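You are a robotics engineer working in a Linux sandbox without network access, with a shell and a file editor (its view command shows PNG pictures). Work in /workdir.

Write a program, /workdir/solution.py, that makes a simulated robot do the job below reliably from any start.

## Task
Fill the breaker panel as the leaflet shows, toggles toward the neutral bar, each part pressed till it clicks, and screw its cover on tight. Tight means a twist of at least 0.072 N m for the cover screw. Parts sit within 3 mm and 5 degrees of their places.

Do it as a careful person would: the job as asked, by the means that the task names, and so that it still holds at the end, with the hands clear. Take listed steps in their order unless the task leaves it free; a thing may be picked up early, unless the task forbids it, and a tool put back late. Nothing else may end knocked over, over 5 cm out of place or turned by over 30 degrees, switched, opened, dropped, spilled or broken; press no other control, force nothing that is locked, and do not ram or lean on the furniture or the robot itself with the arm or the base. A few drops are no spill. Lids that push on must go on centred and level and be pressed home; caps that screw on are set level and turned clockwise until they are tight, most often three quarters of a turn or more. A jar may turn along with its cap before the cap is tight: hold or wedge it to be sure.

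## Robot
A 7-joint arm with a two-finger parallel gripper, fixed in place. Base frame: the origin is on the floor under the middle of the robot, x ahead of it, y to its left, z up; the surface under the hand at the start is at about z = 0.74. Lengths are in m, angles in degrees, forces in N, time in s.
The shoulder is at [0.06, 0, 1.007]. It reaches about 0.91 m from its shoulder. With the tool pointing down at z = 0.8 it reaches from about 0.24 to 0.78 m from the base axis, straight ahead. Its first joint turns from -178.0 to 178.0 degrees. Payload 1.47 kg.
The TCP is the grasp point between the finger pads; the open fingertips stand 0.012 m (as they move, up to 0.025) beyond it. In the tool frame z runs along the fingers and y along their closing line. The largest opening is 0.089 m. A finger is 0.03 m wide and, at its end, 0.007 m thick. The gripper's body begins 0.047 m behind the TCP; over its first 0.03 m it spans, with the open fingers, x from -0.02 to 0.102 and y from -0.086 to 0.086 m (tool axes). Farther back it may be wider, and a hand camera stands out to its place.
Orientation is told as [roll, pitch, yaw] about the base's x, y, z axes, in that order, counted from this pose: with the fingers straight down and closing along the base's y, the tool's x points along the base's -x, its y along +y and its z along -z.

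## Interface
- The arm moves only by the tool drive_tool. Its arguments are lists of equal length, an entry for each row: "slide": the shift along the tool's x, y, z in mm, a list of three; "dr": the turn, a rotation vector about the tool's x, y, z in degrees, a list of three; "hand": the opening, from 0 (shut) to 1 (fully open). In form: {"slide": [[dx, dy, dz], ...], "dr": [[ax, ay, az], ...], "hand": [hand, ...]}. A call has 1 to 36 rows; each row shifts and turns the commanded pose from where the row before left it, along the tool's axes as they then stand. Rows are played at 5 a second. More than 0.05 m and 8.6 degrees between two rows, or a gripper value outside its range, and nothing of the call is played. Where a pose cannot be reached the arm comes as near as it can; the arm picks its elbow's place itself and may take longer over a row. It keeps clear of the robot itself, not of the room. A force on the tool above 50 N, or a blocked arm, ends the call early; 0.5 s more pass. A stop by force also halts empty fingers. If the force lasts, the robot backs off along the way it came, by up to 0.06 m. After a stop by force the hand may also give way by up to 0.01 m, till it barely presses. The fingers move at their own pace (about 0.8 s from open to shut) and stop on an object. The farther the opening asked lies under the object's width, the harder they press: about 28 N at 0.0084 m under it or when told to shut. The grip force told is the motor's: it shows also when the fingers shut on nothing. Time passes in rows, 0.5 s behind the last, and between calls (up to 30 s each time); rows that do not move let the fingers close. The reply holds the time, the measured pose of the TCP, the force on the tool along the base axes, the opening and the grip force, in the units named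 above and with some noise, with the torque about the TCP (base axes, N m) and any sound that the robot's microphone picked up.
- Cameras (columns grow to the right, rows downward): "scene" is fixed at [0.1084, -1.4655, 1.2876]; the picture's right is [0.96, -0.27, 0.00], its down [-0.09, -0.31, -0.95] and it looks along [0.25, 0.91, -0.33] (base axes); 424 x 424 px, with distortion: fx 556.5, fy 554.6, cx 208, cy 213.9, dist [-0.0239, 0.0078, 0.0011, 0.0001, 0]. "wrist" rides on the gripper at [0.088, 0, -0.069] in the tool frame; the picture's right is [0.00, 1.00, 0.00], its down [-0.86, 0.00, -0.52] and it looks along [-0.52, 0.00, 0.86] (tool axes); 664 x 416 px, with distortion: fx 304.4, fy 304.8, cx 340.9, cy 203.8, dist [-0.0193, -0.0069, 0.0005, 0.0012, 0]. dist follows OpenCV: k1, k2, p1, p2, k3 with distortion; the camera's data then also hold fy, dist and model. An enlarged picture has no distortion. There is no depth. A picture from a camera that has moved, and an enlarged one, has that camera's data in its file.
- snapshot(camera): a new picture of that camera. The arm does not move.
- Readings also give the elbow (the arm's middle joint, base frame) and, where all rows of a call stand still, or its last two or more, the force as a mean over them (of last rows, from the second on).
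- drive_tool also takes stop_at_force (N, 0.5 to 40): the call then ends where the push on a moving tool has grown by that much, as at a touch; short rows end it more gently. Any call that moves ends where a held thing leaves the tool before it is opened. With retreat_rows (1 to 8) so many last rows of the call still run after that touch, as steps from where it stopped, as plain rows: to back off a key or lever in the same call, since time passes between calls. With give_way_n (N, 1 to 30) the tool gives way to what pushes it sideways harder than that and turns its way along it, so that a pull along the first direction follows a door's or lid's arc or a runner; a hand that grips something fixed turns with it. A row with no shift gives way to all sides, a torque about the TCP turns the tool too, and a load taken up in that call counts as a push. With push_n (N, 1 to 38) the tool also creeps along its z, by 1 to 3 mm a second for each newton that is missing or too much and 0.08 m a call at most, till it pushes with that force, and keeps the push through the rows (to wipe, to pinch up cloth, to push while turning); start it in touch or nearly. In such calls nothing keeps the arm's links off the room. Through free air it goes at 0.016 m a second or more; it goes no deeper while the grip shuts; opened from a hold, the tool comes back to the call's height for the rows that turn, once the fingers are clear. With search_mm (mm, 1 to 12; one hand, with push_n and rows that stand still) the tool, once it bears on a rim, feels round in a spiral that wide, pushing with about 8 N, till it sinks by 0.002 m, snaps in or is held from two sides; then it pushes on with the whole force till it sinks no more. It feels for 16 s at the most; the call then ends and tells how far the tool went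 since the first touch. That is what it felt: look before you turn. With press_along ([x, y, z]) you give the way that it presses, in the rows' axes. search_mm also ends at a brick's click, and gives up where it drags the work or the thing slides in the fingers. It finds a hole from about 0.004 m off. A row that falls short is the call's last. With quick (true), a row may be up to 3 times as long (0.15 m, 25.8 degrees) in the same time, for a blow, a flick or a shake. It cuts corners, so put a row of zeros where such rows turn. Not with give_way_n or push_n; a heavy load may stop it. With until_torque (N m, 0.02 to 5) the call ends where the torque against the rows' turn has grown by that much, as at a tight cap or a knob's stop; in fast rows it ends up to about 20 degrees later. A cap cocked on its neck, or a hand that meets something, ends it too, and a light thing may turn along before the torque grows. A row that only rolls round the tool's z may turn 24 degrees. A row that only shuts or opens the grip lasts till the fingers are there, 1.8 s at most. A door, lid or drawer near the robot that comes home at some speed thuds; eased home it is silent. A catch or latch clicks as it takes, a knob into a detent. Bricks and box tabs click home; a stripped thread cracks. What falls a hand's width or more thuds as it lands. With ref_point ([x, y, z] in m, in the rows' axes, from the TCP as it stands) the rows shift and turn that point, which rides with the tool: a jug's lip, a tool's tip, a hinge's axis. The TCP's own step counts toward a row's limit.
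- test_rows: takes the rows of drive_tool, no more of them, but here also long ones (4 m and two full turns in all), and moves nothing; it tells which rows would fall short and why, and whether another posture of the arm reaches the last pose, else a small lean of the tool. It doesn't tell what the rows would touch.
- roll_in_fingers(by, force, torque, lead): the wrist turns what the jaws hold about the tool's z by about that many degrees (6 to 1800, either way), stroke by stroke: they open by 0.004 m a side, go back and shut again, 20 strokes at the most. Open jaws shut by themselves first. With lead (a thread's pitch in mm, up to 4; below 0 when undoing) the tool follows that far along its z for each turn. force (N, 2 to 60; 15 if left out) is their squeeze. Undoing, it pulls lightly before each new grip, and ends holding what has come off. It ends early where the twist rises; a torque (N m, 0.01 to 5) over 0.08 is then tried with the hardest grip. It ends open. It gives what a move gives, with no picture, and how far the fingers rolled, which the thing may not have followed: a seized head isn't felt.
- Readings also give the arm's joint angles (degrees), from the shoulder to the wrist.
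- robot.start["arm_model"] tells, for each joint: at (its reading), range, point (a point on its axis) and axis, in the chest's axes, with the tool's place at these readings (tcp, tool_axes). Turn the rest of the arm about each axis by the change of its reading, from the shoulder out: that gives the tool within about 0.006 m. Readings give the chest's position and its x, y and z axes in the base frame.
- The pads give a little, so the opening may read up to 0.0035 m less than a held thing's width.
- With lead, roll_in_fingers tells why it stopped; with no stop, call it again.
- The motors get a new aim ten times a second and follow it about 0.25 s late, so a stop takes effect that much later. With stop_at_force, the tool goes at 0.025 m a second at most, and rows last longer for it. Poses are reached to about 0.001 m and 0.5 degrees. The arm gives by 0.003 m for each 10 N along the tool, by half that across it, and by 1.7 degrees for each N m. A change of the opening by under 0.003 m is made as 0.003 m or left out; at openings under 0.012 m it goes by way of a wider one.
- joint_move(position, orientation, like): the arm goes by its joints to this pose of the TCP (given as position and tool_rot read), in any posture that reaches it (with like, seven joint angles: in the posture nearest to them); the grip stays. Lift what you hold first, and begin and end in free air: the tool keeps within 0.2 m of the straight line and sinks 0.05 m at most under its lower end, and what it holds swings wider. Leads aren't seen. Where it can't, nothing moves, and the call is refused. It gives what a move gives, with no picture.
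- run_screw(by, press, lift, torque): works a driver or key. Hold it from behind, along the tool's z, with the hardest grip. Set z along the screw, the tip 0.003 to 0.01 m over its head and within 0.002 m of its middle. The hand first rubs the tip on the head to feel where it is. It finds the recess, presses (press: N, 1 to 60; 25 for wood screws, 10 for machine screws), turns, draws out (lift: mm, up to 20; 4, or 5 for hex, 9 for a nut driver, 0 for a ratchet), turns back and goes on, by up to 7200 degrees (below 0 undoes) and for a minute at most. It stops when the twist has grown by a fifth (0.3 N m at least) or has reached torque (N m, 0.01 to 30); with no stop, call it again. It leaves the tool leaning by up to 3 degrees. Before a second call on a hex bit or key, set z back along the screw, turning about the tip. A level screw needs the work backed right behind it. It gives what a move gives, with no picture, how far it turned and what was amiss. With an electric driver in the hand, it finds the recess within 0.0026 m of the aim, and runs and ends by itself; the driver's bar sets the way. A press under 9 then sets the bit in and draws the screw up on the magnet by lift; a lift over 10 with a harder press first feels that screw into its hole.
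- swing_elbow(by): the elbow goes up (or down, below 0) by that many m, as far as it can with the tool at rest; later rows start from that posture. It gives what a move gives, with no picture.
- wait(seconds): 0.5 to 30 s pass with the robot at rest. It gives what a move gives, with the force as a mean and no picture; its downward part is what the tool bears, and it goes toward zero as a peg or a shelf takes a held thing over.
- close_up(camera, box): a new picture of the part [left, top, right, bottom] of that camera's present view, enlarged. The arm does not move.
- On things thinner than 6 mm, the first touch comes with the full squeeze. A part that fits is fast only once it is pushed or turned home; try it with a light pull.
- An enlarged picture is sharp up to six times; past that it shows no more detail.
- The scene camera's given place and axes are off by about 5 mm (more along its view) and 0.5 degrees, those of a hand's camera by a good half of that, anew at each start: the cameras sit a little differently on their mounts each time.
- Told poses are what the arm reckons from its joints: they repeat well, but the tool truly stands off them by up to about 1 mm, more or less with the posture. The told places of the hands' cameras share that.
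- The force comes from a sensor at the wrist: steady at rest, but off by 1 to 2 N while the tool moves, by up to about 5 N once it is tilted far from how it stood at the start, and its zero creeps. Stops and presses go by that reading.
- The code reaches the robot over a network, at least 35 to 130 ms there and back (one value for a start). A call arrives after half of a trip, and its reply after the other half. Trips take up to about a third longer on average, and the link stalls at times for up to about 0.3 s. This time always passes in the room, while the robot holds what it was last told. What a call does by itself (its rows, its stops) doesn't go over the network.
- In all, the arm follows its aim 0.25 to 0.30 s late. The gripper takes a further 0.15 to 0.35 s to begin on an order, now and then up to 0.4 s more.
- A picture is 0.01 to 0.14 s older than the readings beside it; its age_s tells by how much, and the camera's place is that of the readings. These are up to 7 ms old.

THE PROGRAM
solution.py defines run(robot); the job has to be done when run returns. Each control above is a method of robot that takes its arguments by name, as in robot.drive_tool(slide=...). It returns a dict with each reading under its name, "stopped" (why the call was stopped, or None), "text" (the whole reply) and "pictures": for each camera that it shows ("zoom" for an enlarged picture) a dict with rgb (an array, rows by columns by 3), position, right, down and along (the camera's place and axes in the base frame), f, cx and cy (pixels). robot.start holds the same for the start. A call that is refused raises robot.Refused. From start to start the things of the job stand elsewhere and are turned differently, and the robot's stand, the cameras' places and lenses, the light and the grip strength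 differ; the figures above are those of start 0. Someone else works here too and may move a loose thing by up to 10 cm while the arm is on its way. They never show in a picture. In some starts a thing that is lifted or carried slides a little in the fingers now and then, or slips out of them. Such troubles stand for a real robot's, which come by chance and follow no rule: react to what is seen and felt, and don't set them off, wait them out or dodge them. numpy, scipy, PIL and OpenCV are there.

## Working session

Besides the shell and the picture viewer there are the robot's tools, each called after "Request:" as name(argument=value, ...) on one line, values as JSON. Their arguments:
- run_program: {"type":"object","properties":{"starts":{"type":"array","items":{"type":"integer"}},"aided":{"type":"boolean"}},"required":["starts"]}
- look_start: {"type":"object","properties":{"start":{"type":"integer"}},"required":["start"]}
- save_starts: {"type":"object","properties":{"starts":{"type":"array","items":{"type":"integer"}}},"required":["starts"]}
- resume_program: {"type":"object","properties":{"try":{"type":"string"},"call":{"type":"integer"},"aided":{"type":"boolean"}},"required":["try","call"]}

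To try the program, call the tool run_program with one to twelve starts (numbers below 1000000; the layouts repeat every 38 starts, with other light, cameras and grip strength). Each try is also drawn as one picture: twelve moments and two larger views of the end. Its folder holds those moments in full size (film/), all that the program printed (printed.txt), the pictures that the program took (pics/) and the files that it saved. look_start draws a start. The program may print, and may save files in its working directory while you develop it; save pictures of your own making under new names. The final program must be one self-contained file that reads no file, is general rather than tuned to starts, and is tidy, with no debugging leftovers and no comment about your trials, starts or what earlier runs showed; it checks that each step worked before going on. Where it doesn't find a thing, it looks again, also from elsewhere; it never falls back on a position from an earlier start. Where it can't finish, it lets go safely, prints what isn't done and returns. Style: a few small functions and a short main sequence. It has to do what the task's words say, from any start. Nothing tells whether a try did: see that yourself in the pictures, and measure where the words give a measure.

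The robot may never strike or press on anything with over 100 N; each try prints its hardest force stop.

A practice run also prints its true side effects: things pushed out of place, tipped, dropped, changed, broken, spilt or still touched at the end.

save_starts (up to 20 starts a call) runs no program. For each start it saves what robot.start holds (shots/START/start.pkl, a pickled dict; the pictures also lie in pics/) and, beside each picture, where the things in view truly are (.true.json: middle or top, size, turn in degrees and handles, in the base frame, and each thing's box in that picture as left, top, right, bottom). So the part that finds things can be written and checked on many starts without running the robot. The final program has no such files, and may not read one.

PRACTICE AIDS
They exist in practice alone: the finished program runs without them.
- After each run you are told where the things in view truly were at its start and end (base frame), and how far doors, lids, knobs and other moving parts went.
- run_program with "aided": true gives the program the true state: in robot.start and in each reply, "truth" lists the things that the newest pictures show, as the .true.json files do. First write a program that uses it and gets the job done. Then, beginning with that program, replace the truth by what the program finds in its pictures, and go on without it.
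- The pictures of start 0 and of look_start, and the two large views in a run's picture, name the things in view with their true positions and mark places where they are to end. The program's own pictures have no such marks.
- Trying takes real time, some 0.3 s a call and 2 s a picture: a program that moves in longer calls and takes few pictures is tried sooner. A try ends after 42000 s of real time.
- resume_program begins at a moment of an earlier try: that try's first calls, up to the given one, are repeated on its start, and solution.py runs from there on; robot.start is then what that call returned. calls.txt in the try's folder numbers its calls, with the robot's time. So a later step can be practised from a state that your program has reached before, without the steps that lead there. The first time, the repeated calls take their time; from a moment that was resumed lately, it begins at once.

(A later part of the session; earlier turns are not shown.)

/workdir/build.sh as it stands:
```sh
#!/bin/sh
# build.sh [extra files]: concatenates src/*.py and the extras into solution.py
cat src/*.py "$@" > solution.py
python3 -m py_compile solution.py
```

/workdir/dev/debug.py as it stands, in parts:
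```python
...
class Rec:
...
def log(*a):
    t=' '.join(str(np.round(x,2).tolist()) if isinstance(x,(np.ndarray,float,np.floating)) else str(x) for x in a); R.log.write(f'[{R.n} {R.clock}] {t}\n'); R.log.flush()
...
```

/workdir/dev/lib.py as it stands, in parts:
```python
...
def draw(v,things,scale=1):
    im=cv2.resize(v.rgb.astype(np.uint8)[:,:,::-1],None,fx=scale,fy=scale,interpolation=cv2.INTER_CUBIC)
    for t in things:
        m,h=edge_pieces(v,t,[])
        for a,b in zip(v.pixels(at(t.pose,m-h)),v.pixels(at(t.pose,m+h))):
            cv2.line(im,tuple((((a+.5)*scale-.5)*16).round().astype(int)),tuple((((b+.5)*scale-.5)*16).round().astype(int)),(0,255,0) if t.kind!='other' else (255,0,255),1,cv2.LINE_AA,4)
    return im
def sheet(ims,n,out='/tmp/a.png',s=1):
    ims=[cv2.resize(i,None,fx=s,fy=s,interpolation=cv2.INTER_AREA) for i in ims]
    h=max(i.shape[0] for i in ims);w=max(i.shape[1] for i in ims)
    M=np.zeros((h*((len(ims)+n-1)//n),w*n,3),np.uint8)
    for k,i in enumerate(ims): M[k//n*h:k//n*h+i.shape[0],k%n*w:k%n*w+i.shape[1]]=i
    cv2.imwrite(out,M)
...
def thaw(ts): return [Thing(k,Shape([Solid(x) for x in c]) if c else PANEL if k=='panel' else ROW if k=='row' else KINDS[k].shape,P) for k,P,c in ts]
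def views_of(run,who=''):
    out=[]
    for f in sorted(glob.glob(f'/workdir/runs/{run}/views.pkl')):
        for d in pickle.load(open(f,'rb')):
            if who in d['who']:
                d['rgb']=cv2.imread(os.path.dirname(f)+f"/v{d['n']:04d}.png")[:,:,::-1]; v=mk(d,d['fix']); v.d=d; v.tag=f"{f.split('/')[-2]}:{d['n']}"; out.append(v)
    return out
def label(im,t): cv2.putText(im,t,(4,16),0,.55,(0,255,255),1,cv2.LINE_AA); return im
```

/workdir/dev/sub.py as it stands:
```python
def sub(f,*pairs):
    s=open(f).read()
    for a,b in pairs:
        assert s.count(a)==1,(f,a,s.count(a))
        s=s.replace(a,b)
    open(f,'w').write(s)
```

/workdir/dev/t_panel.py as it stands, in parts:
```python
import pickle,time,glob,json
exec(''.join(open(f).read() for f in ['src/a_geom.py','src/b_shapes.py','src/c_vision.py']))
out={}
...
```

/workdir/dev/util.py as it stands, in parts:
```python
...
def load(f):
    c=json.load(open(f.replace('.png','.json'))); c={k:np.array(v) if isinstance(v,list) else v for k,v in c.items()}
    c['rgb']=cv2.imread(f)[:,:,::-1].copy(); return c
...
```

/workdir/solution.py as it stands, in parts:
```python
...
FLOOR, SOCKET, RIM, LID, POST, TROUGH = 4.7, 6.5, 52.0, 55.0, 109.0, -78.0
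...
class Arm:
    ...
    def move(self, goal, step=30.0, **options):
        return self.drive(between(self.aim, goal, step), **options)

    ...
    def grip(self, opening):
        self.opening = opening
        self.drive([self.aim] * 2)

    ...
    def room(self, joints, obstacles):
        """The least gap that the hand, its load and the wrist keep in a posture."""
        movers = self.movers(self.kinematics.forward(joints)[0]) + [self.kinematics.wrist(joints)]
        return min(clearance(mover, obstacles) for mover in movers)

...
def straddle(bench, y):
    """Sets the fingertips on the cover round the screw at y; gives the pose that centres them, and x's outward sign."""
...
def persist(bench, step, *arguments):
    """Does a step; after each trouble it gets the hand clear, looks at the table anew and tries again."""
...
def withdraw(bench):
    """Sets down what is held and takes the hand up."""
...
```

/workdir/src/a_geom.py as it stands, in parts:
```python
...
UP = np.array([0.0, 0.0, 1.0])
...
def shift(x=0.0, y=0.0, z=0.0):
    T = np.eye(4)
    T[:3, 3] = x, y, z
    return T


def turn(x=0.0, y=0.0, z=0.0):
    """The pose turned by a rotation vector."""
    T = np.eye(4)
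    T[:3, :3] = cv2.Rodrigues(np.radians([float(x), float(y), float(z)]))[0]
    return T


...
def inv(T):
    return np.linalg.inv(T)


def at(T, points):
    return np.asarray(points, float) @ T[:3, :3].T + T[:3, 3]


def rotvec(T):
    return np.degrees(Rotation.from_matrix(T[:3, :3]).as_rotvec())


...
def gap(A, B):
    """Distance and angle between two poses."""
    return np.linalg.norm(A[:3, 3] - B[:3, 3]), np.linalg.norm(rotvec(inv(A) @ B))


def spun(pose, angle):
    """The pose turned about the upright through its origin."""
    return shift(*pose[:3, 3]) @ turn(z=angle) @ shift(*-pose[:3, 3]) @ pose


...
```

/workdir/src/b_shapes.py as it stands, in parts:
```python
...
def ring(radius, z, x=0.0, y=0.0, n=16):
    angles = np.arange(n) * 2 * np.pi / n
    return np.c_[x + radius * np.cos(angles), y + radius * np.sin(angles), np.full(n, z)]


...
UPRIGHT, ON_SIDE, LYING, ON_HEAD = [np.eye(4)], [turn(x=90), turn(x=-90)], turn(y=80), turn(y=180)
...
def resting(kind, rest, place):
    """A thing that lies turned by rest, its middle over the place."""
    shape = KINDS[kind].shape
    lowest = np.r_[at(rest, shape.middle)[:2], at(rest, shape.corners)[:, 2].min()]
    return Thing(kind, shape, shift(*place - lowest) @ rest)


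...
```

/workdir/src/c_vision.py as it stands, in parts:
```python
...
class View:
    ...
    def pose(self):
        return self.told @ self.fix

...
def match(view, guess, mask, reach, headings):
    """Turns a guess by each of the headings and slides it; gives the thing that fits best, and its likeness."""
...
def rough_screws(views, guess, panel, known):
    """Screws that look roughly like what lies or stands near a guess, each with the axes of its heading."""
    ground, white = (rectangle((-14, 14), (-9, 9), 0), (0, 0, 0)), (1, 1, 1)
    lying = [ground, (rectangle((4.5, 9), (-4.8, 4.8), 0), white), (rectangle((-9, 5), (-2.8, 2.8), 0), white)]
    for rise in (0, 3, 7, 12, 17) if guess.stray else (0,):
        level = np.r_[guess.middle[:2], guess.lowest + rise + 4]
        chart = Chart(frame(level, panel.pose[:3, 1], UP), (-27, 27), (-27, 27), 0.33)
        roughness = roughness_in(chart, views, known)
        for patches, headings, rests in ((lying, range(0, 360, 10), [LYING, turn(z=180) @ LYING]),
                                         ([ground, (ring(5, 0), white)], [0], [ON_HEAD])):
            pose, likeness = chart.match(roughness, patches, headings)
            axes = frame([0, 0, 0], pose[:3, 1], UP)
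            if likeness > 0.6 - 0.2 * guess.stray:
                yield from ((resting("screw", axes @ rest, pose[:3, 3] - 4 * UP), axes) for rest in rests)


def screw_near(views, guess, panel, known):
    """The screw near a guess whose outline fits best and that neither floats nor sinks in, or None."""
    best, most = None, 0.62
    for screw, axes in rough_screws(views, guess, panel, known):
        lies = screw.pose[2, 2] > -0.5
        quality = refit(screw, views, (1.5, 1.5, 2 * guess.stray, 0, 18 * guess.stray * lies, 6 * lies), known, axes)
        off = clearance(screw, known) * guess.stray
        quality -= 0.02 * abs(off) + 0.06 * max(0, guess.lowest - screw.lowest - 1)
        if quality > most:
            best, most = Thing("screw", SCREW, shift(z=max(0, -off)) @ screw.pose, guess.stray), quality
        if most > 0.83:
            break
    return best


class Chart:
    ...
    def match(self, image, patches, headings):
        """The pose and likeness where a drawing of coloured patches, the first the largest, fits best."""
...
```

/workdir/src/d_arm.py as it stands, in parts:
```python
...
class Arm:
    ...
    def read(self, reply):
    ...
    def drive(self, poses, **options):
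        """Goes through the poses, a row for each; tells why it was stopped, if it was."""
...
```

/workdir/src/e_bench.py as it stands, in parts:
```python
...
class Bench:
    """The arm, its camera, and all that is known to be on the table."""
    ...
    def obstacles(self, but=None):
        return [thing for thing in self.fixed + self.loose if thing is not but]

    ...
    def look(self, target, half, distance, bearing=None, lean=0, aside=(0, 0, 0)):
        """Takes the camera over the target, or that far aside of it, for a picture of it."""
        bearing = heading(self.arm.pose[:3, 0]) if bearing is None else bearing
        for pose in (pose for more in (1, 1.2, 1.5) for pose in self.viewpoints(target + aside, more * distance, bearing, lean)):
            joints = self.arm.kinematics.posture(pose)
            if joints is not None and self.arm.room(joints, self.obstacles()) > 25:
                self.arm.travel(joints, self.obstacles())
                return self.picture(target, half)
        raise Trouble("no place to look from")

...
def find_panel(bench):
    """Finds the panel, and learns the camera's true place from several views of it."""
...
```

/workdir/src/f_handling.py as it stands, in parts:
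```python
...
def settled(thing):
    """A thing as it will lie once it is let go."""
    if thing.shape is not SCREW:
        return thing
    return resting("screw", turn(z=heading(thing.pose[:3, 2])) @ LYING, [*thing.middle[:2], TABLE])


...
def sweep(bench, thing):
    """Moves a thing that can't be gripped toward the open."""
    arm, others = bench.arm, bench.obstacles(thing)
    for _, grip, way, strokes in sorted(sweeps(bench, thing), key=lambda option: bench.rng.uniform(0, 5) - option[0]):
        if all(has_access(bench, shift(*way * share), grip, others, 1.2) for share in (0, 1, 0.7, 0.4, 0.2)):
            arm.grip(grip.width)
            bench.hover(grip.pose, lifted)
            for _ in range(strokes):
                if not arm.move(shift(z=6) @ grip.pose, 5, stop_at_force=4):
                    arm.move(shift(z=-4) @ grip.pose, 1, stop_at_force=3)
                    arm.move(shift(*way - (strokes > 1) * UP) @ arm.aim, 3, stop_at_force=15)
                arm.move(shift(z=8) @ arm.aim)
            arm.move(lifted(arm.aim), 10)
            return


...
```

View /tmp/a.png

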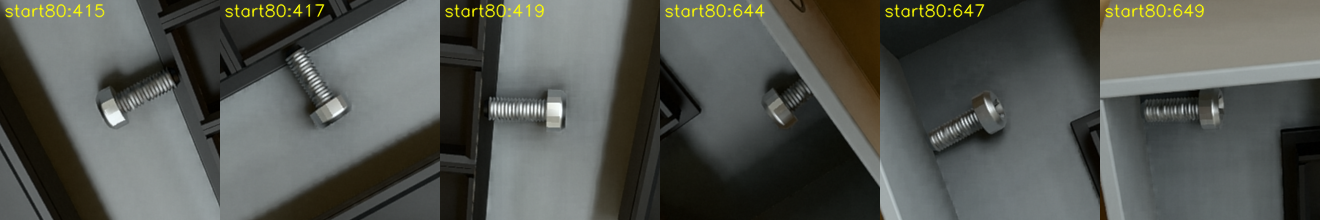

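```bash
cd /workdir && python3 - <<'EOF'
exec(open('dev/sub.py').read())
sub('src/c_vision.py',('''        for patches, headings, rests in ((lying, range(0, 360, 10), [LYING, turn(z=180) @ LYING]),
                                         ([ground, (ring(5, 0), white)], [0], [ON_HEAD])):
''','''        for rest, patches, headings in ((LYING, lying, range(0, 360, 10)), (ON_HEAD, standing, [0])):
'''),
('''                yield from ((resting("screw", axes @ rest, pose[:3, 3] - 4 * UP), axes) for rest in rests)
''','''                yield resting("screw", axes @ rest, pose[:3, 3] - 4 * UP), axes
'''),
('''    for rise in (0, 3, 7''','''    standing = [ground, (ring(5, 0), white)]
    for rise in (0, 3, 7'''),
('best, most = None, 0.62','best, most = None, 0.58'))
EOF
rm /tmp/c1.txt; (OMP_NUM_THREADS=1 python3 dev/t_near.py 043_start52 043_start42 039_start52 > /tmp/c3.txt 2>&1 &); OMP_NUM_THREADS=1 timeout 400 python3 dev/t_near.py 043_start80 043_start46| cut -c1-120 | grep " 3 old"; cut -c1-120 /tmp/c3.txt| grep -a " 3 old" | head -14
```

```text
start80 53 3 old [36.46, -106.25, 9.07] 0.18 0.75999999046325 new [  37.1 -105.6    9.6] 0.14 0.72 9.8
start80 101 3 old [41.32, -76.05, 9.56] 0.19 0.879999995231628 new [ 41.5 -76.1   9.5] 0.16 0.88 9.8
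start80 161 3 old [31.36, 110.93, 11.04] 0.2 0.829999983310699 new [ 31.2 111.5   9.7] 0.17 0.89 2.1
start80 214 3 old [39.96, 105.55, 9.32] 0.06 0.850000023841857 new [ 40.5 104.8  11.3] 0.28 0.84 11.3
start80 259 3 old [45.39, 116.54, 14.27] 0.2 0.829999983310699 new [ 45.5 116.3  14.2] 0.2 0.82 2.2
start80 307 3 old [51.65, 106.8, 12.45] 0.24 0.810000002384185 new [ 51.7 106.8  12.6] 0.23 0.8 11.5
start80 360 3 old [51.73, 91.11, 12.38] 0.2 0.800000011920929  new [51.7 91.5 11.1] 0.17 0.81 10.0
start80 419 3 old [-49.34, 24.2, 11.32] -0.12 0.85000002384185 new [-49.7  23.3   9.3] 0.06 0.84 13.9
start80 511 3 old [50.11, -103.52, 10.18] 0.21 0.8899999856948 new [  50.1 -103.6   10.1] 0.2 0.9 1.6
start80 563 3 old [51.05, -94.58, 10.61] 0.23 0.75999999046325 new [ 51.1 -94.5  10.5] 0.23 0.76 10.4
start80 604 3 old [51.19, -97.72, 10.64] 0.24 0.75             new [ 49.9 -98.5  12.1] 0.24 0.72 11.8
start80 649 3 old [50.99, -99.98, 8.94] 0.21 0.839999973773956 new [ 51.2 -98.9  10.6] 0.05 0.72 12.5
start80 700 3 old [52.76, -49.94, 10.56] 0.21 0.87999999523162 new [ 53.8 -48.9  11.7] 0.28 0.88 2.5
start46 48 3 old [-48.23, -0.94, 10.46] 0.08 0.88999998569488 new [-48.6  -1.9   9.2] 0.02 0.95 2.3
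start46 123 3 old [59.34, -64.89, 16.47] 0.66 0.5              new [ 58.8 -61.2   6.7] -1.0 0.83 4.6
start46 212 3 old [20.22, 44.37, 14.47] 0.39 0.699999988079071 new [20.1 45.8  8.4] -1.0 1.0 2.2
start52 52 3 old [18.58, -49.95, 11.53] 0.18 0.88999998569488 new [ 18.6 -49.9  11.6] 0.18 0.89 2.5
start52 103 3 old [-11.09, -44.48, 12.0] 0.21 0.93000000715255 new [-11.1 -44.5  12. ] 0.22 0.93 2.4
start52 150 3 old [5.54, -52.09, 11.88] 0.21 0.990000009536743 new [  5.5 -52.1  11.9] 0.21 0.99 2.3
start52 212 3 old [58.78, -10.05, 12.66] -0.12 0.6600000262260 new [59.2 -8.3 12.1] 0.34 0.82 11.6
start42 53 3 old [36.29, -106.32, 9.78] 0.18 0.67000001668930 new [  36.2 -105.6    9.4] 0.15 0.63 8.0
start42 97 3 old [38.22, -84.66, 12.31] 0.33 0.80000001192092 new [ 38.2 -84.6  12.4] 0.35 0.81 8.3
start42 158 3 old [51.67, -23.57, 10.05] 0.2 0.879999995231628 new [ 51.7 -23.6  10. ] 0.19 0.88 1.5
start42 320 3 old [-102.33, 9.86, 10.35] 0.22 0.85000002384185 new [-102.3    9.9   10.4] 0.22 0.82 8.8
start42 371 3 old [-95.62, 57.1, 10.44] 0.22 0.910000026226043 new [-95.6  57.1  10.3] 0.21 0.91 1.5
start42 419 3 old [-83.96, 83.52, 10.17] 0.17 0.89999997615814 new [-83.7  84.1   9.4] 0.12 0.86 1.5
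start42 784 3 old [51.63, -80.99, 10.58] 0.07 0.74000000953674 new [ 52.3 -81.5   9.2] -0.02 0.76 11.1
start52 52 3 old [18.56, -49.79, 11.85] 0.2 0.870000004768371 new [ 18.3 -49.4  11.9] 0.2 0.87 2.2
start52 98 3 old [61.69, -16.95, 9.38] 0.18 0.930000007152557 new [ 61.7 -16.9   9.8] 0.18 0.93 2.2
start52 142 3 old [56.61, -12.1, 9.25] 0.19 0.9200000166893005 new [ 56.5 -12.2   9.6] 0.16 0.91 2.1
```

```bash
cd /workdir && for p in "40 no clear way" "46 not where it was" "48 no red part" "53 in the way" "55 in the way"; do set -- $p; s=$1; shift; echo "=== $s"; grep -m1 -B7 "TROUBLE.*$*" runs/039_start$s/log.txt | cut -c1-260 | sed -E 's/ M\[[^]]*\]//; s/stop_at_force/saf/'; done
```

```text
=== 40
[130 227.6] glide True cpu 0.02
   refused joint_move it found no way there; nothing moved
  131 228.7 joint0  [244.3, -272.7, 1077.7] [-0.8, 8.9, 134.8] F[-0.9, -0.2, -0.5] w0.0 J[-56, -36, -1, 133, 2, 75, -13] 
   refused joint_move it found no way there; nothing moved
  132 229.7 joint0  [234.4, -275.8, 1076.9] [-0.6, 13.6, 134.9] F[-0.6, -0.3, -0.5] w0.0 J[-57, -41, -3, 138, 2, 70, -14] 
   refused joint_move it found no way there; nothing moved
   refused joint_move it found no way there; nothing moved
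[132 229.7] survey TROUBLE no clear way for the arm
=== 46
  126 267.8 drive2  [415.6, 299.6, 808.5] [0.2, -53.0, 59.9] F[-0.64, 1.83, -0.35] w28.1 J[18, 9, 16, 146, 140, 30, 18] 
  127 269.4 drive5  [385.8, 246.9, 853.7] [0.2, -53.0, 59.9] F[-0.8, 2.0, -0.7] w28.1 J[17, -10, 15, 158, 126, 30, 34] 
[127 269.4] next_move bar [430.0, 320.0, 790.0] w 12 play 12.0 flaw 8.0 slant 60.0 -> 30.0 [430.0, 320.0, 750.0] cpu 0.08
  128 270.8 drive2  [385.8, 247.2, 853.7] [0.2, -53.0, 59.9] F[-0.82, 1.96, -0.57] w24.1 J[17, -10, 15, 158, 126, 30, 34] 
  129 272.1 joint0  [391.5, 252.3, 904.3] [0.2, -53.0, 60.0] F[-1.1, 1.6, -0.7] w24.1 J[20, -19, 14, 158, 113, 26, 52] 
  130 274.7 joint0  [507.2, 274.3, 842.5] [0.1, -60.1, 149.7] F[-1.1, 0.4, -1.4] w24.1 J[8, 55, 9, 68, 33, 103, 40] 
[131 274.7] fit take bar q 0.1 [-0.4, -1.7, 0.0, 0.0, 0.0, -0.1]
[131 274.7] take TROUBLE the bar part is not where it was
=== 48
  349 754.7 drive1  [485.2, -37.5, 816.7] [0.1, -1.0, 89.9] F[-3.2, -0.5, 11.5] w38.1 J[-17, 7, 12, 137, 0, 37, 85] 
  350 755.4 drive1  [485.1, -36.5, 815.8] [0.1, -0.8, 89.9] F[-5.3, 1.5, 17.9] w38.1 J[-17, 7, 11, 137, -1, 37, 86] ['heard: snap']
  351 756.2 drive1  [485.0, -36.5, 815.8] [0.0, -0.8, 89.9] F[0.8, 0.1, -0.4] w38.1 J[-17, 7, 11, 137, -1, 36, 86] 
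[351 756.2] press True aim-off [-0.36, -0.33, 0.62]
  352 757.7 drive2  [485.0, -36.5, 815.8] [0.0, -0.8, 89.9] F[0.73, 0.39, -0.45] w50.4 J[-17, 7, 11, 137, -1, 36, 85] 
  353 759.3 drive5  [484.6, -37.1, 891.2] [0.0, -0.8, 89.9] F[0.3, 0.4, -1.1] w50.4 J[-16, -2, 11, 133, 2, 50, 84] 
[353 759.3] STEP fit_breaker red -76.2
[353 759.3] locate TROUBLE no red part is in sight
=== 53
[204 449.5] fit take red q 0.94 [0.9, -0.1, 0.0, -0.0, -0.0, -0.1]
  205 454.2 drive15 {'saf': 5} [342.4, -152.2, 765.4] [0.1, -30.0, -159.5] F[-0.5, -0.3, 0.9] w84.4 J[-12, 13, -5, 139, -21, 54, -22] 
  206 456.3 drive2  [342.4, -152.1, 765.5] [0.1, -30.0, -159.5] F[-0.52, -0.28, 1.15] w72.2 J[-12, 13, -5, 139, -21, 54, -22] 
  208 460.8 drive18  [397.1, -241.1, 806.6] [0.0, 60.1, 179.9] F[-2.0, 0.4, 3.2] w71.8 J[-16, 8, -37, 155, 116, 55, -159] 
[208 460.8] glide True cpu 0.08
[209 460.8] fit check_load red q 0.63 [-3.1, 1.0, -6.2, 0.0, 6.3, -0.0]
  210 462.6 drive7 {'saf': 5} [398.3, -244.0, 810.0] [0.0, 60.5, 179.5] F[-0.8, 0.1, 0.3] w38.1 J[-16, 8, -37, 155, 116, 54, -158] ['stopped in row 1: the force on the tool changed by as much a']
[210 462.6] put TROUBLE something is in the way of the red part
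=== 55
  283 551.9 joint0  [351.8, -495.2, 904.7] [-0.2, 18.1, 89.9] F[-0.5, -0.4, -0.5] w50.5 J[-56, 14, -2, 115, -16, 36, 44] 
[284 551.9] locate white [351.6, -555.7, 752.2] up [0.0, -1.0, 0.0] 
[284 551.9] next_move white [352.0, -556.0, 752.0] w 72 play 12.0 flaw 12.5 slant 15.0 -> 75.0 [430.0, -580.0, 770.0] cpu 2.17
  285 557.2 drive2  [350.6, -496.2, 904.7] [-0.2, 18.1, 89.9] F[-0.45, -0.55, -0.4] w84.5 J[-56, 14, -2, 115, -16, 36, 44] 
  286 559.6 joint0  [376.3, -565.3, 842.2] [-0.1, -15.0, 159.3] F[-0.4, -0.6, -0.2] w84.5 J[-56, 57, -3, 51, -6, 85, -36] 
[287 559.6] fit take white q 0.85 [0.1, -0.4, 0.0, 0.0, -0.0, 0.0]
  288 564.7 drive15 {'saf': 5} [359.9, -559.5, 774.9] [-0.1, -15.0, 159.3] F[-1.1, -0.1, 0.3] w84.5 J[-57, 56, -3, 62, -6, 73, -36] ['stopped in row 15: the force on the tool changed by as much ']
[288 564.7] take TROUBLE something is in the way to the white part
```

```bash
cd /workdir && grep -n "TROUBLE" runs/039_start46/log.txt | head; sed -n '/^\[1[01][0-9] /,/^\[131 /p' runs/039_start46/log.txt | grep "^\[" | cut -c1-150 | head -12; cat > dev/x.py <<'EOF'
exec(open('/workdir/dev/lib.py').read())
ims=[]
for run,lo,hi in (('039_start46',112,131),('039_start55',284,287)):
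    V=[v for v in views_of(run) if lo<=v.d['n']<=hi]
    ims+=[label(draw(v,thaw([(f[0],f[2],None) for f in v.d['fits']])+[t for t in thaw(v.d['things']) if t.kind=='clutter']),v.tag+v.d['who'][:20]) for v in V]
sheet(ims,3,s=.6)
EOF
python3 dev/x.py
```

```text
38:[54 113.2] take TROUBLE the fingers missed the screw part
106:[131 274.7] take TROUBLE the bar part is not where it was
150:[169 346.3] take TROUBLE the bar part is not where it was
173:[191 398.4] take TROUBLE the fingers missed the bar part
[113 237.5] screws_on []
[113 237.5] STEP fit_bar
[115 240.6] fit rolled_by_studs bar q 0.14 [-0.3, 0.4, 0.0, 0.0, 0.0, 0.0]
[115 240.6] fit rolled_by_studs bar q 0.99 [-0.0, 0.0, 0.0, -0.0, 0.0, -0.0]
[115 240.6] fit rolled_by_studs bar q 0.68 [-1.2, -2.4, 0.0, -0.0, 0.0, 0.1]
[115 240.6] fit rolled_by_studs bar q 0.54 [-0.9, 0.6, 0.0, 0.0, 0.0, 0.0]
[115 240.6] locate bar [592.4, 169.7, 746.0] up [-1.0, 0.0, 0.0] 
[115 240.6] next_move bar [592.0, 170.0, 746.0] w 16 play 12.0 flaw 8.0 slant 30.0 -> 60.0 [430.0, 320.0, 790.0] cpu 0.85
[118 247.0] fit take bar q 0.98 [-0.3, -0.8, 0.0, 0.0, 0.0, 0.2]
[122 259.5] glide True cpu 0.07
[123 259.5] fit check_load bar q 0.85 [0.5, -0.6, 1.8, -0.0, -7.0, -0.0]
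[127 269.4] next_move bar [430.0, 320.0, 790.0] w 12 play 12.0 flaw 8.0 slant 60.0 -> 30.0 [430.0, 320.0, 750.0] cpu 0.08
```

View /tmp/a.png

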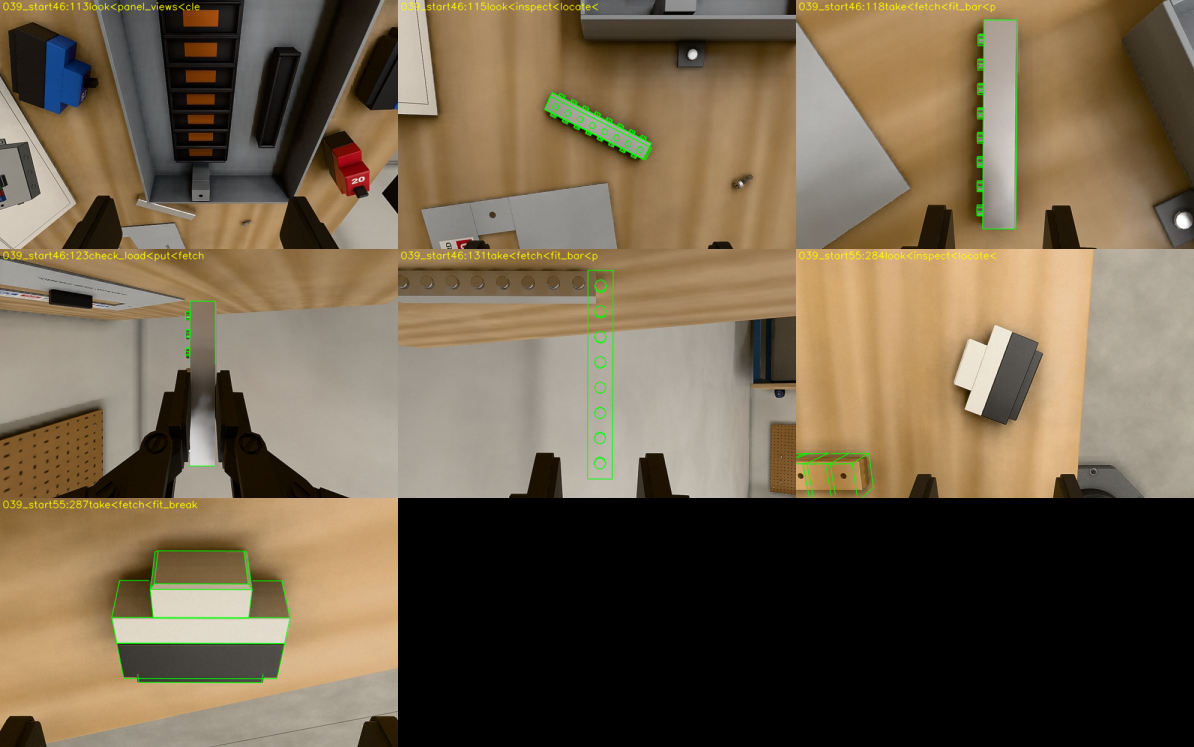

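```bash
cd /workdir && for s in 42 46 48; do grep -B2 -A3 "force on the tool" runs/039_start$s/log.txt | grep -v saf | grep -B2 -A2 -E "above|exceed|50 N|reached" | dev/F 170 | head -8; done; grep -c . runs/039_start46/log.txt; grep -h "stopped" runs/039_start4[268]/log.txt | grep -v -E "stop_at_force|until_torque" | cut -c1-250 | head -5; echo; awk '/STEP tighten/{f=1} f' runs/039_start46/log.txt | grep -E "until_torque|^\[" | sed -E "s/.*until_torque': ([0-9.]+)\} \[[^]]*\] \[[^,]*, [^,]*, ([^]]*)\] F\[([^]]*)\] M\[([^]]*)\] w([0-9.]+) J\[[^]]*\] ?(.{0,20}).*/\1 \2 F\3 w\5 \6/" | sed -n '1,70p' | cut -c1-70 | paste - - 
```

```text
  276 578.8 drive15 {'saf': 5} [523.7, -169.8, 779.9] [-0.9, 15.7, -4.0] F[-1.2, 0.4, -0.4] w14.7 
  277 580.5 drive7 {'saf': 2} [524.0, -169.4, 776.8] [-0.9, 15.6, -3.9] F[-0.7, 0.6, 0.3] w14.7 ['stopped in row 6
  278 581.7 drive2  [525.2, -169.6, 779.8] [-0.9, 15.4, -3.9] F[-1.17, 0.74, 1.69] w0.0 ['stopped in row 1
[278 581.7] take TROUBLE the fingers missed the screw part
  279 583.1 drive2  [525.1, -169.6, 779.7] [-0.9, 15.4, -3.9] F[-1.0, -0.08, 0.03] w11.9 
  797 1569.8 drive2  [533.3, 83.2, 819.8] [-0.3, 0.1, -75.1] F[-2.06, 0.1, 0.54] w8.9 
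  798 1571.2 drive4 {'ut': 0.09} [535.7, 83.1, 819.9] [-0.1, -0.2, -105.2] F[-3.2, 0.3, 0.7] w8.9 
  799 1572.2 drive2  [536.0, 83.4, 821.0] [0.0, 0.1, -105.3] F[-3.16, 0.18, -1.23] w9.2 ['stopped in row 1
  800 1573.2 drive2  [536.4, 83.7, 820.2] [0.1, 0.2, -90.3] F[-0.2, 0.6, -0.1] w15.2 
  801 1574.3 drive2  [534.7, 83.3, 819.8] [0.1, 0.1, -75.2] F[-0.3, 0.4, 0.1] w15.2 
  544 1118.5 drive7  [476.5, 136.6, 820.0] [0.3, -0.2, -41.0] F[0.3, 0.4, -0.4] w14.8 
  545 1120.0 drive2  [476.2, 136.1, 819.9] [0.2, -0.3, -41.1] F[-0.25, -0.27, -0.16] w8.7 
  546 1123.6 drive13 {'ut': 0.07} [493.0, 136.6, 819.8] [0.0, -0.2, -139.2] F[0.1, 0.0, -0.1] w8.7 ['stopped in row 13
  547 1125.0 drive2  [493.1, 136.6, 819.9] [0.0, -0.1, -139.2] F[0.2, 0.29, -0.29] w14.8 
  548 1128.1 drive13  [477.1, 137.0, 820.2] [0.3, -0.2, -40.9] F[0.3, 0.5, -0.1] w14.8 
1414
  278 581.7 drive2  [525.2, -169.6, 779.8] [-0.9, 15.4, -3.9] F[-1.17, 0.74, 1.69] M[0.02, -0.14, -0.03] w0.0 J[-13, 30, -6, 107, -2, 58, 167] ['stopped in row 1: the force on the tool passed its limit at 50 N (the readings are from after the stop); 
  799 1572.2 drive2  [536.0, 83.4, 821.0] [0.0, 0.1, -105.3] F[-3.16, 0.18, -1.23] M[-0.04, 0.09, -0.01] w9.2 J[4, 15, 6, 125, -2, 40, -63] ['stopped in row 1: the force on the tool passed its limit at 50 N (the readings are from after the stop); the
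  97 210.2 drive36  [329.8, 360.3, 842.9] [0.0, -0.2, 132.0] F[0.2, 0.4, 0.0] M[-0.05, 0.03, 0.0] w0.0 J[56, 7, -3, 131, 1, 42, 100] ['stopped in row 22: the held thing left the tool; the command']
  406 861.3 drive22  [504.1, 370.9, 822.6] [0.0, 0.0, -96.5] F[0.6, 0.4, -0.4] M[-0.06, 0.08, 0.0] w0.0 J[37, 30, 3, 101, -2, 49, -42] ['stopped in row 4: the held thing left the tool; the commande']

[722 1455.6] STEP tighten 109.0	[726 1460.9] fit head_height screw q 0.87 [-0.5, -1.5, -0.2, 0.0, 0.0,
0.07 -139.4 F-1.7, -2.7, 0.4 w8.9 	0.07 -121.4 F-1.0, -0.2, 0.3 w8.9 ['stopped in row 12:
0.1 -105.1 F-2.5, -0.6, 0.2 w8.9 	0.1 -105.1 F-3.4, 0.0, 0.7 w8.9 
0.1 -105.1 F-3.9, -0.8, 1.2 w8.9 	0.1 -105.2 F-0.4, 0.7, 0.0 w8.9 
0.09 -105.3 F-2.6, -0.5, 0.4 w8.9 	0.09 -105.2 F-2.0, -0.7, -0.1 w8.9 
0.07 -132.4 F-1.9, 0.6, 0.1 w8.9 ['stopped in row 13:	0.1 -105.2 F-3.0, -0.2, 0.8 w8.9 
0.1 -105.2 F-2.8, -0.1, 0.8 w8.9 	0.1 -105.1 F-3.3, 0.2, 1.0 w8.9 
0.1 -104.9 F-1.9, -0.5, 0.4 w8.9 	0.09 -105.2 F-3.2, 0.3, 0.7 w8.9 
0.09 -105.0 F-2.5, 0.6, 0.2 w8.9 	0.07 -131.9 F-1.7, 0.1, 0.1 w8.9 ['stopped in row 13:
0.1 -105.7 F-3.1, -0.2, 0.6 w8.9 	0.1 -105.6 F-2.2, -1.0, 0.6 w8.9 
0.1 -105.4 F-2.0, -1.0, 0.5 w8.9 	0.1 -105.5 F-1.4, 0.1, 0.0 w8.9 
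0.09 -105.7 F-2.2, -1.1, -0.1 w8.9 	0.09 -105.8 F-0.5, 0.4, -0.3 w8.9 
0.07 -108.5 F-0.4, 0.1, 0.1 w8.9 ['stopped in row 10:	0.1 -105.2 F-2.5, -0.6, 0.9 w8.9 
0.1 -105.4 F-1.4, -1.0, 0.3 w8.9 	0.1 -105.0 F-1.9, -0.2, 0.8 w8.9 
0.1 -105.2 F-2.7, 0.5, 1.1 w8.9 	0.09 -105.3 F-3.0, 0.6, 0.5 w8.9 
0.09 -105.4 F-2.4, -0.3, 1.0 w8.9 	0.07 -103.3 F-1.0, 0.1, -0.3 w8.9 ['stopped in row 10:
0.1 -105.7 F-2.5, -1.9, -0.1 w8.9 	0.1 -105.6 F-3.2, 0.3, 0.8 w8.9 
0.1 -105.7 F-1.9, -1.4, -0.1 w8.9 	0.1 -105.6 F-2.4, -0.8, 0.4 w8.9 
0.09 -105.8 F-3.6, 0.3, 0.7 w8.9 	0.09 -105.3 F-1.8, -0.7, -0.3 w8.9 
0.07 -93.3 F-0.5, 0.7, 0.4 w8.9 ['stopped in row 8: 	0.1 -105.5 F-1.5, -0.6, 0.1 w8.9 
0.1 -105.4 F-2.9, 0.4, 0.8 w8.9 	0.1 -105.5 F-1.9, -1.1, 0.1 w8.9 
0.1 -105.3 F-2.0, -0.8, 0.2 w8.9 	0.09 -105.3 F-0.6, -1.2, 0.0 w8.9 
0.09 -105.5 F-1.8, -0.8, 0.5 w8.9 	0.07 -135.6 F-0.1, 0.7, 0.2 w8.9 ['stopped in row 13:
0.1 -105.5 F-2.4, -1.4, 0.3 w8.9 	0.1 -105.7 F-2.1, -0.3, 0.4 w8.9 
0.1 -105.1 F-0.6, 1.0, 0.2 w8.9 	0.1 -105.5 F-0.3, 0.8, 0.4 w8.9 
0.09 -105.6 F-1.7, -1.7, 0.4 w8.9 	0.09 -105.3 F-1.9, -1.1, 0.6 w8.9 
0.07 -139.5 F-0.5, -2.9, 0.2 w8.9 	0.07 -139.4 F-1.4, -1.9, 0.3 w8.9 
0.07 -134.8 F-0.3, 0.1, -0.1 w8.9 ['stopped in row 13:	0.1 -105.5 F-2.0, -0.6, 0.1 w8.9 
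0.1 -105.4 F-2.9, 0.1, 0.6 w8.9 	0.1 -105.1 F-2.8, 0.4, 0.6 w8.9 
0.1 -105.1 F-2.9, 0.2, 1.5 w8.9 	0.09 -105.5 F-1.9, -1.2, -0.1 w8.9 
0.09 -105.6 F-2.3, 0.7, 0.4 w8.9 	0.07 -112.0 F0.0, 1.3, 0.2 w8.9 ['stopped in row 11:
0.1 -105.3 F-2.8, 0.7, 0.7 w8.9 	0.1 -105.1 F-3.2, 0.5, 1.6 w8.9 
0.1 -105.2 F-2.9, 0.8, 1.5 w8.9 	0.1 -105.2 F-1.0, 0.5, 0.3 w8.9 
0.09 -105.4 F-0.5, 0.6, 0.1 w8.9 	0.09 -105.2 F-2.1, -0.7, 0.7 w8.9 
0.07 -110.9 F-0.1, 1.1, -0.1 w8.9 ['stopped in row 10:	0.1 -105.1 F-1.2, 0.0, -0.2 w8.9 
```

```bash
cd /workdir && for s in 40 45 46 48 50 51 53; do echo "== $s"; awk '/STEP tighten/{f=1} f' runs/039_start$s/log.txt | grep -E "until_torque': 0.(1|09)\}|STEP" | sed -E "s/.*until_torque': ([0-9.]+)\} \[[^]]*\] \[[^,]*, [^,]*, ([^]]*)\] F\[([^]]*)\] M\[[^,]*, [^,]*, ([^]]*)\] w([0-9.]+) J\[[^]]*\] ?(..stopped in row .)?.*/\1:\4\6/; s/..stopped in row /*/; s/.*STEP.*/|/" | tr '\n' ' ' | tr '|' '\n' | awk 'NF{s=""; for(i=(NF>7?NF-6:1);i<=NF;i++) s=s" "$i; print NF, s}'; done; sed -n 1,12p runs/039_start40/calls.txt | cut -c1-200; ls runs/039_start40 | grep -v "^v0"| grep -v "^v1"
```

```text
== 40
4  0.1:0.11 0.1:0.1 0.1:0.1 0.1:0.03*2
13  0.1:0.03 0.1:0.05 0.1:0.05 0.1:0.05 0.09:0.03 0.09:0.04 0.1:0.02*3
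== 45
9  0.1:0.06 0.1:0.07 0.09:0.05 0.09:0.08 0.1:0.09 0.1:0.06 0.1:0.0*3
1  0.1:0.01*3
== 46
72  0.09:0.04 0.1:0.02 0.1:0.03 0.1:-0.01 0.1:0.01 0.09:0.0 0.09:-0.06*3
20  0.1:-0.01 0.1:0.01 0.1:0.0 0.09:0.0 0.09:0.02 0.1:0.01 0.1:0.0*3
== 48
3  0.1:0.04 0.1:0.02 0.1:-0.06*3
18  0.09:-0.01 0.1:0.07 0.1:0.03 0.1:0.04 0.1:0.04 0.09:0.05 0.09:-0.02*3
== 50
19  0.1:0.02 0.1:0.03 0.1:0.02 0.1:0.03 0.09:0.03 0.09:0.05 0.1:-0.04*3
7  0.1:0.03 0.1:0.03 0.1:0.03 0.1:0.02 0.09:0.03 0.09:0.02 0.1:0.0*3
== 51
7  0.1:-0.02 0.1:-0.03 0.1:-0.02 0.1:-0.01 0.09:-0.01 0.09:-0.01 0.1:-0.04*3
1  0.1:-0.02*4
== 53
5  0.1:0.05 0.1:0.05 0.1:0.07 0.1:0.02 0.09:-0.02*3
8  0.1:0.02 0.1:0.02 0.1:0.02 0.09:0.01 0.09:0.01 0.1:0.04 0.1:0.01*3
1 0.1 s close_up
2 3.8 s drive_tool
3 8.3 s joint_move
4 8.4 s close_up
5 11.5 s joint_move
6 11.6 s close_up
7 13.8 s joint_move
8 13.9 s close_up
9 17.0 s joint_move
10 17.1 s close_up
11 19.6 s joint_move
12 19.7 s close_up
calls.txt
film
film.png
log.txt
pics
printed.txt
solution.py
views.pkl
```

```bash
cd /workdir && cat > dev/t_tq.py <<'EOF'
import re,sys,numpy as np,glob
for f in sys.argv[1:]:
    L=open(f'runs/{f}/log.txt').read()
    for part in L.split('STEP tighten')[1:]:
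        R=[]
        for l in part.split('\n'):
            m=re.match(r"  (\d+) \S+ drive(\d+) (\{.*\})? \[(.*?)\] \[(.*?)\] F\[(.*?)\] M\[(.*?)\] w(\S+) J\[.*?\](.*)",l)
            if m: R.append(dict(o=m[3] or '',p=np.array(eval(m[4])),r=eval(m[5]),F=np.array(eval(m[6])),M=np.array(eval(m[7])),stop='stopped' in m[9]))
        out=[]
        for i,r in enumerate(R[:-1]):
            if 'until_torque' in r['o']:
                long='0.07' in r['o']; a=R[i+1]
                yaw=np.radians(r['r'][2]); ex=-np.array([np.cos(yaw),np.sin(yaw)]); 
                out.append((long,r,a,ex))
        P=np.array([[*o[1]['p'][:2],*o[3]] for o in out if o[0]]); 
        P0=[(R[i-1]['p'][:2],R[i]['p'][:2]) for i in range(1,len(R)) if '0.07' in R[i]['o'] and not R[i]['stop']]
        first=[R[i-1] for i in range(1,len(R)) if '0.07' in R[i]['o']][0]; y=np.radians(first['r'][2]); e0=-np.array([np.cos(y),np.sin(y)])
        sg=min((1,-1),key=lambda s:np.linalg.norm(first['p'][:2]+11*s*e0-(out[0][1]['p'][:2]+11*s*out[0][3])))
        s=''
        for long,r,a,ex in out[-22:]:
            d=sg*(11 if long else 3)*ex/1000; F=r['F']-a['F']; t=r['M'][2]-a['M'][2]-(d[0]*F[1]-d[1]*F[0])
            s+=f" {'L' if long else ''}{t*1000:.0f}{'*'*r['stop']}"
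        print(f[-2:],s)
EOF
python3 dev/t_tq.py 039_start40 039_start45 039_start46 039_start48 039_start50 039_start51 039_start53; python3 - <<'EOF'
import pickle
d=pickle.load(open('/workdir/shots/0/start.pkl','rb')); print(d['text'][:400])
EOF
```

```text
40  L-3 L-2 L-1 L2 L15 L19 L-8 L-12 L19 L-6 L4 L4 L-4 L2 L8 L-12 L7 L-55* 58 58 59 -21*
40  L-4 L7 L7 L-1* -11 8 8 7 -2 -2 L18 L4 L-5 L-14 L-7 L-2 L5 L16 L17 L2 L-32* -31*
45  L-11 L21 L11 L11 L-5 L15 L15 L11 L9 L3 L24 L-20* 55 54 33 44 24 55 L-22* 60 31 -31*
45  L6 L-3 L-10 L-13 L-18 L-8 L6 L14 L17 L-11 L-13 L5 L-11 L-1 L8 L-2 L9 L3 L-9 L-20 L-61* 2*
46  24 L-61* -8 5 44 -7 16 32 L-31* 29 41 -0 35 31 47 L-31* 10 21 -17 1 -9 -70*
46  -2 1 5 L14 L6* 7 -10 -2 -13 -0 7 L-11 L9 L-11 L-16 L7 L17 L17 L59 L-22* 8 -12*
48  L9 L2 L3 L-2* L-12 L-20 L2 L-26 L10 L12 L8 L7 L8 L-14 L-8 L8 L13 L0 L-61* 42 28 -48*
48  L6 L5 L12 L-18* 8 -3 -12 17 -13 -13 L-19 L-5 L-3 L10 L-6 L15* 66 26 38 38 48 -20*
50  15 7 L30 L15 L9 L8 L-14* -11 -4 -12 6 -13 16 L-1 L3 L8 L9 L8 L14 L4 L-21* -71*
50  L-3 L-13 L6 L-37* 7 2 2 -2 3 -5 L7 L53 L-7 L7 L22 L-12 L7 L11 L117 L6 L-58* -30*
51  L-14 L7 L-5 L-20* -4 -16 -6 4 7 7 L31 L10 L15 L-8 L11 L4 L13 L11 L24 L50 L37* -30*
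51  L11 L5 L8 L13 L7 L-8 L11 L10 L-3 L-11 L9 L0 L-15* -11*
53  L-2 L20 L12 L22 L24 L6 L14 L11 L-3 L32 L14 L33 L3 L4 L6 L9 L-17* 27 37 61 18 -31*
53  L29 L33 L9* -12 9 9 7 8 -11 L-1 L-6 L-21 L7 L5 L-8 L12 L-15 L4 L-11 L-23* 18 -11*
clock: 0.0
position: [0.395, 0.0717, 1.0533]
tool_rot: [0.0, 0.0, -0.1]
force: [0.0, 0.0, 0.0]
moment: [0.0, 0.0, 0.0]
grip_width: 0.0888
grip_force: 0.2
joint angles: [69.5, -39.4, -41.6, 126.8, -25.1, 85.3, -142.7]
elbow: [0.0379, -0.158, 1.2582]
chest position: [-0.0001, 0.0, 1.007]
chest axes: [[1.0, 0.0, 0.0], [0.0, 1.0, 0.0], [0.0, 0.0, 1.0]]
```

```bash
cd /workdir && python3 - <<'EOF'
import json
d=json.load(open('/workdir/shots/0/pics/000_scene.true.json')); print(d.keys()); print([t for t in d['things'] if 'screw' in str(t)][:3])
exec(open('dev/sub.py').read())
sub('src/e_bench.py',('if joints is not None and self.arm.room(joints, self.obstacles()) > 25:','if joints is not None and joints[1] > -0.75 and self.arm.room(joints, self.obstacles()) > 25:'))
EOF
grep -l "truth" dev/*.py
cat > dev/m10.py <<'EOF'
def tr(b,y):
    r=R.r.snapshot(camera='wrist'); R.n+=1; T=r['truth']; T=T['things'] if isinstance(T,dict) else T
    hole=at(b.panel.pose,[0,y,LID])
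    S=[t for t in T if 'cover screw' in t.get('name',str(t)) and np.linalg.norm(np.multiply(t['centre'][:2],1000)-hole[:2])<8]
    if not getattr(tr,'n',0): log(str(S)); tr.n=1
    return [(round(t['centre'][2]*1000,1),[v for k,v in t.items() if 'turn' in k or 'yaw' in k]) for t in S]
def st(b,centre,aside,swing,step,torque,y,tag):
    arm=b.arm
    def arc(angle,s=8): 
        a=arm.aim@shift(-aside); n=max(1,int(np.ceil(gap(a,spun(centre,angle))[1]/s))); d=rotvec(inv(a)@spun(centre,angle))
        return [spun(centre,angle)@turn(*(-d*(1-k/n)))@shift(aside) for k in range(1,n+1)]
    arm.drive(arc(swing)); arm.grip(0); gf=R.last['grip_force']; m0=arm.moment[2]; first=arm.pose
    s=arm.drive(arc(-swing,step),**({'until_torque':torque} if torque else {})); m1=arm.moment[2]; ang=gap(first,arm.pose)[1]; txt=(s or '')[:70]
    arm.grip(15); m2=arm.moment[2]
    if not s: arm.drive(arc(0))
    log(tag,'thr',torque,'stop' if s else 'free','turned',round(ang),'M',round(m1-m0,2),round(m1-m2,2),'gf',gf,tr(b,y)); return bool(s)
def run(robot):
    global R; R=robot=Rec(robot)
    b=Bench(robot); b.wanted=['cover']; y=POST
    if not (persist(b,begin) and persist(b,clear_box) and persist(b,fit_cover) and persist(b,set_screw,y)): return
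    centre,out=straddle(b,y); arm=b.arm
    for k in range(20): st(b,centre,0,49,8,None,y,'long')
    for k in range(30): 
        if st(b,centre,0,10,2,.04,y,'seek') and st(b,centre,0,10,2,.04,y,'seek'): break
    for thr in (.05,.05,.06,.06,.07,.07,.08,.08,.09,.09,.1,.1,.12,.12): st(b,centre,0,10,2,thr,y,'rise')
    for k in range(3): st(b,centre,0,15,8,None,y,'plain')
    for k in range(3): st(b,centre,0,15,8,.06,y,'faststop')
    for k in range(2): st(b,centre,0,15,2,None,y,'plainslow')
    thr=.09
    for k in range(14): thr=round(thr+(.01 if st(b,centre,0,10,2,thr,y,'stair') else -.01),2)
    thr=.03; up=shift(z=12)@centre; arm.move(up)
    for k in range(10): thr=max(.02,round(thr+(.01 if st(b,up,0,10,2,thr,y,'air') else -.01),2))
    withdraw(b)
EOF
sed -n '/^def spun/,/^def /p' src/a_geom.py; ./build.sh dev/debug.py dev/m10.py && python3 -m py_compile solution.py
```

```text
dict_keys(['time_s', 'things'])
[{'name': 'cover screw', 'centre': [0.344, -0.341, 0.743], 'size': [0.009, 0.009, 0.018], 'yaw': 116.0, 'tilt': 80, 'foot_top_z': [0.736, 0.751]}]
dev/lib.py
dev/t_scr.py
dev/t_spot.py
def spun(pose, angle):
    """The pose turned about the upright through its origin."""
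    return shift(*pose[:3, 3]) @ turn(z=angle) @ shift(*-pose[:3, 3]) @ pose


def between(A, B, step=40.0, spin=0.0):
```

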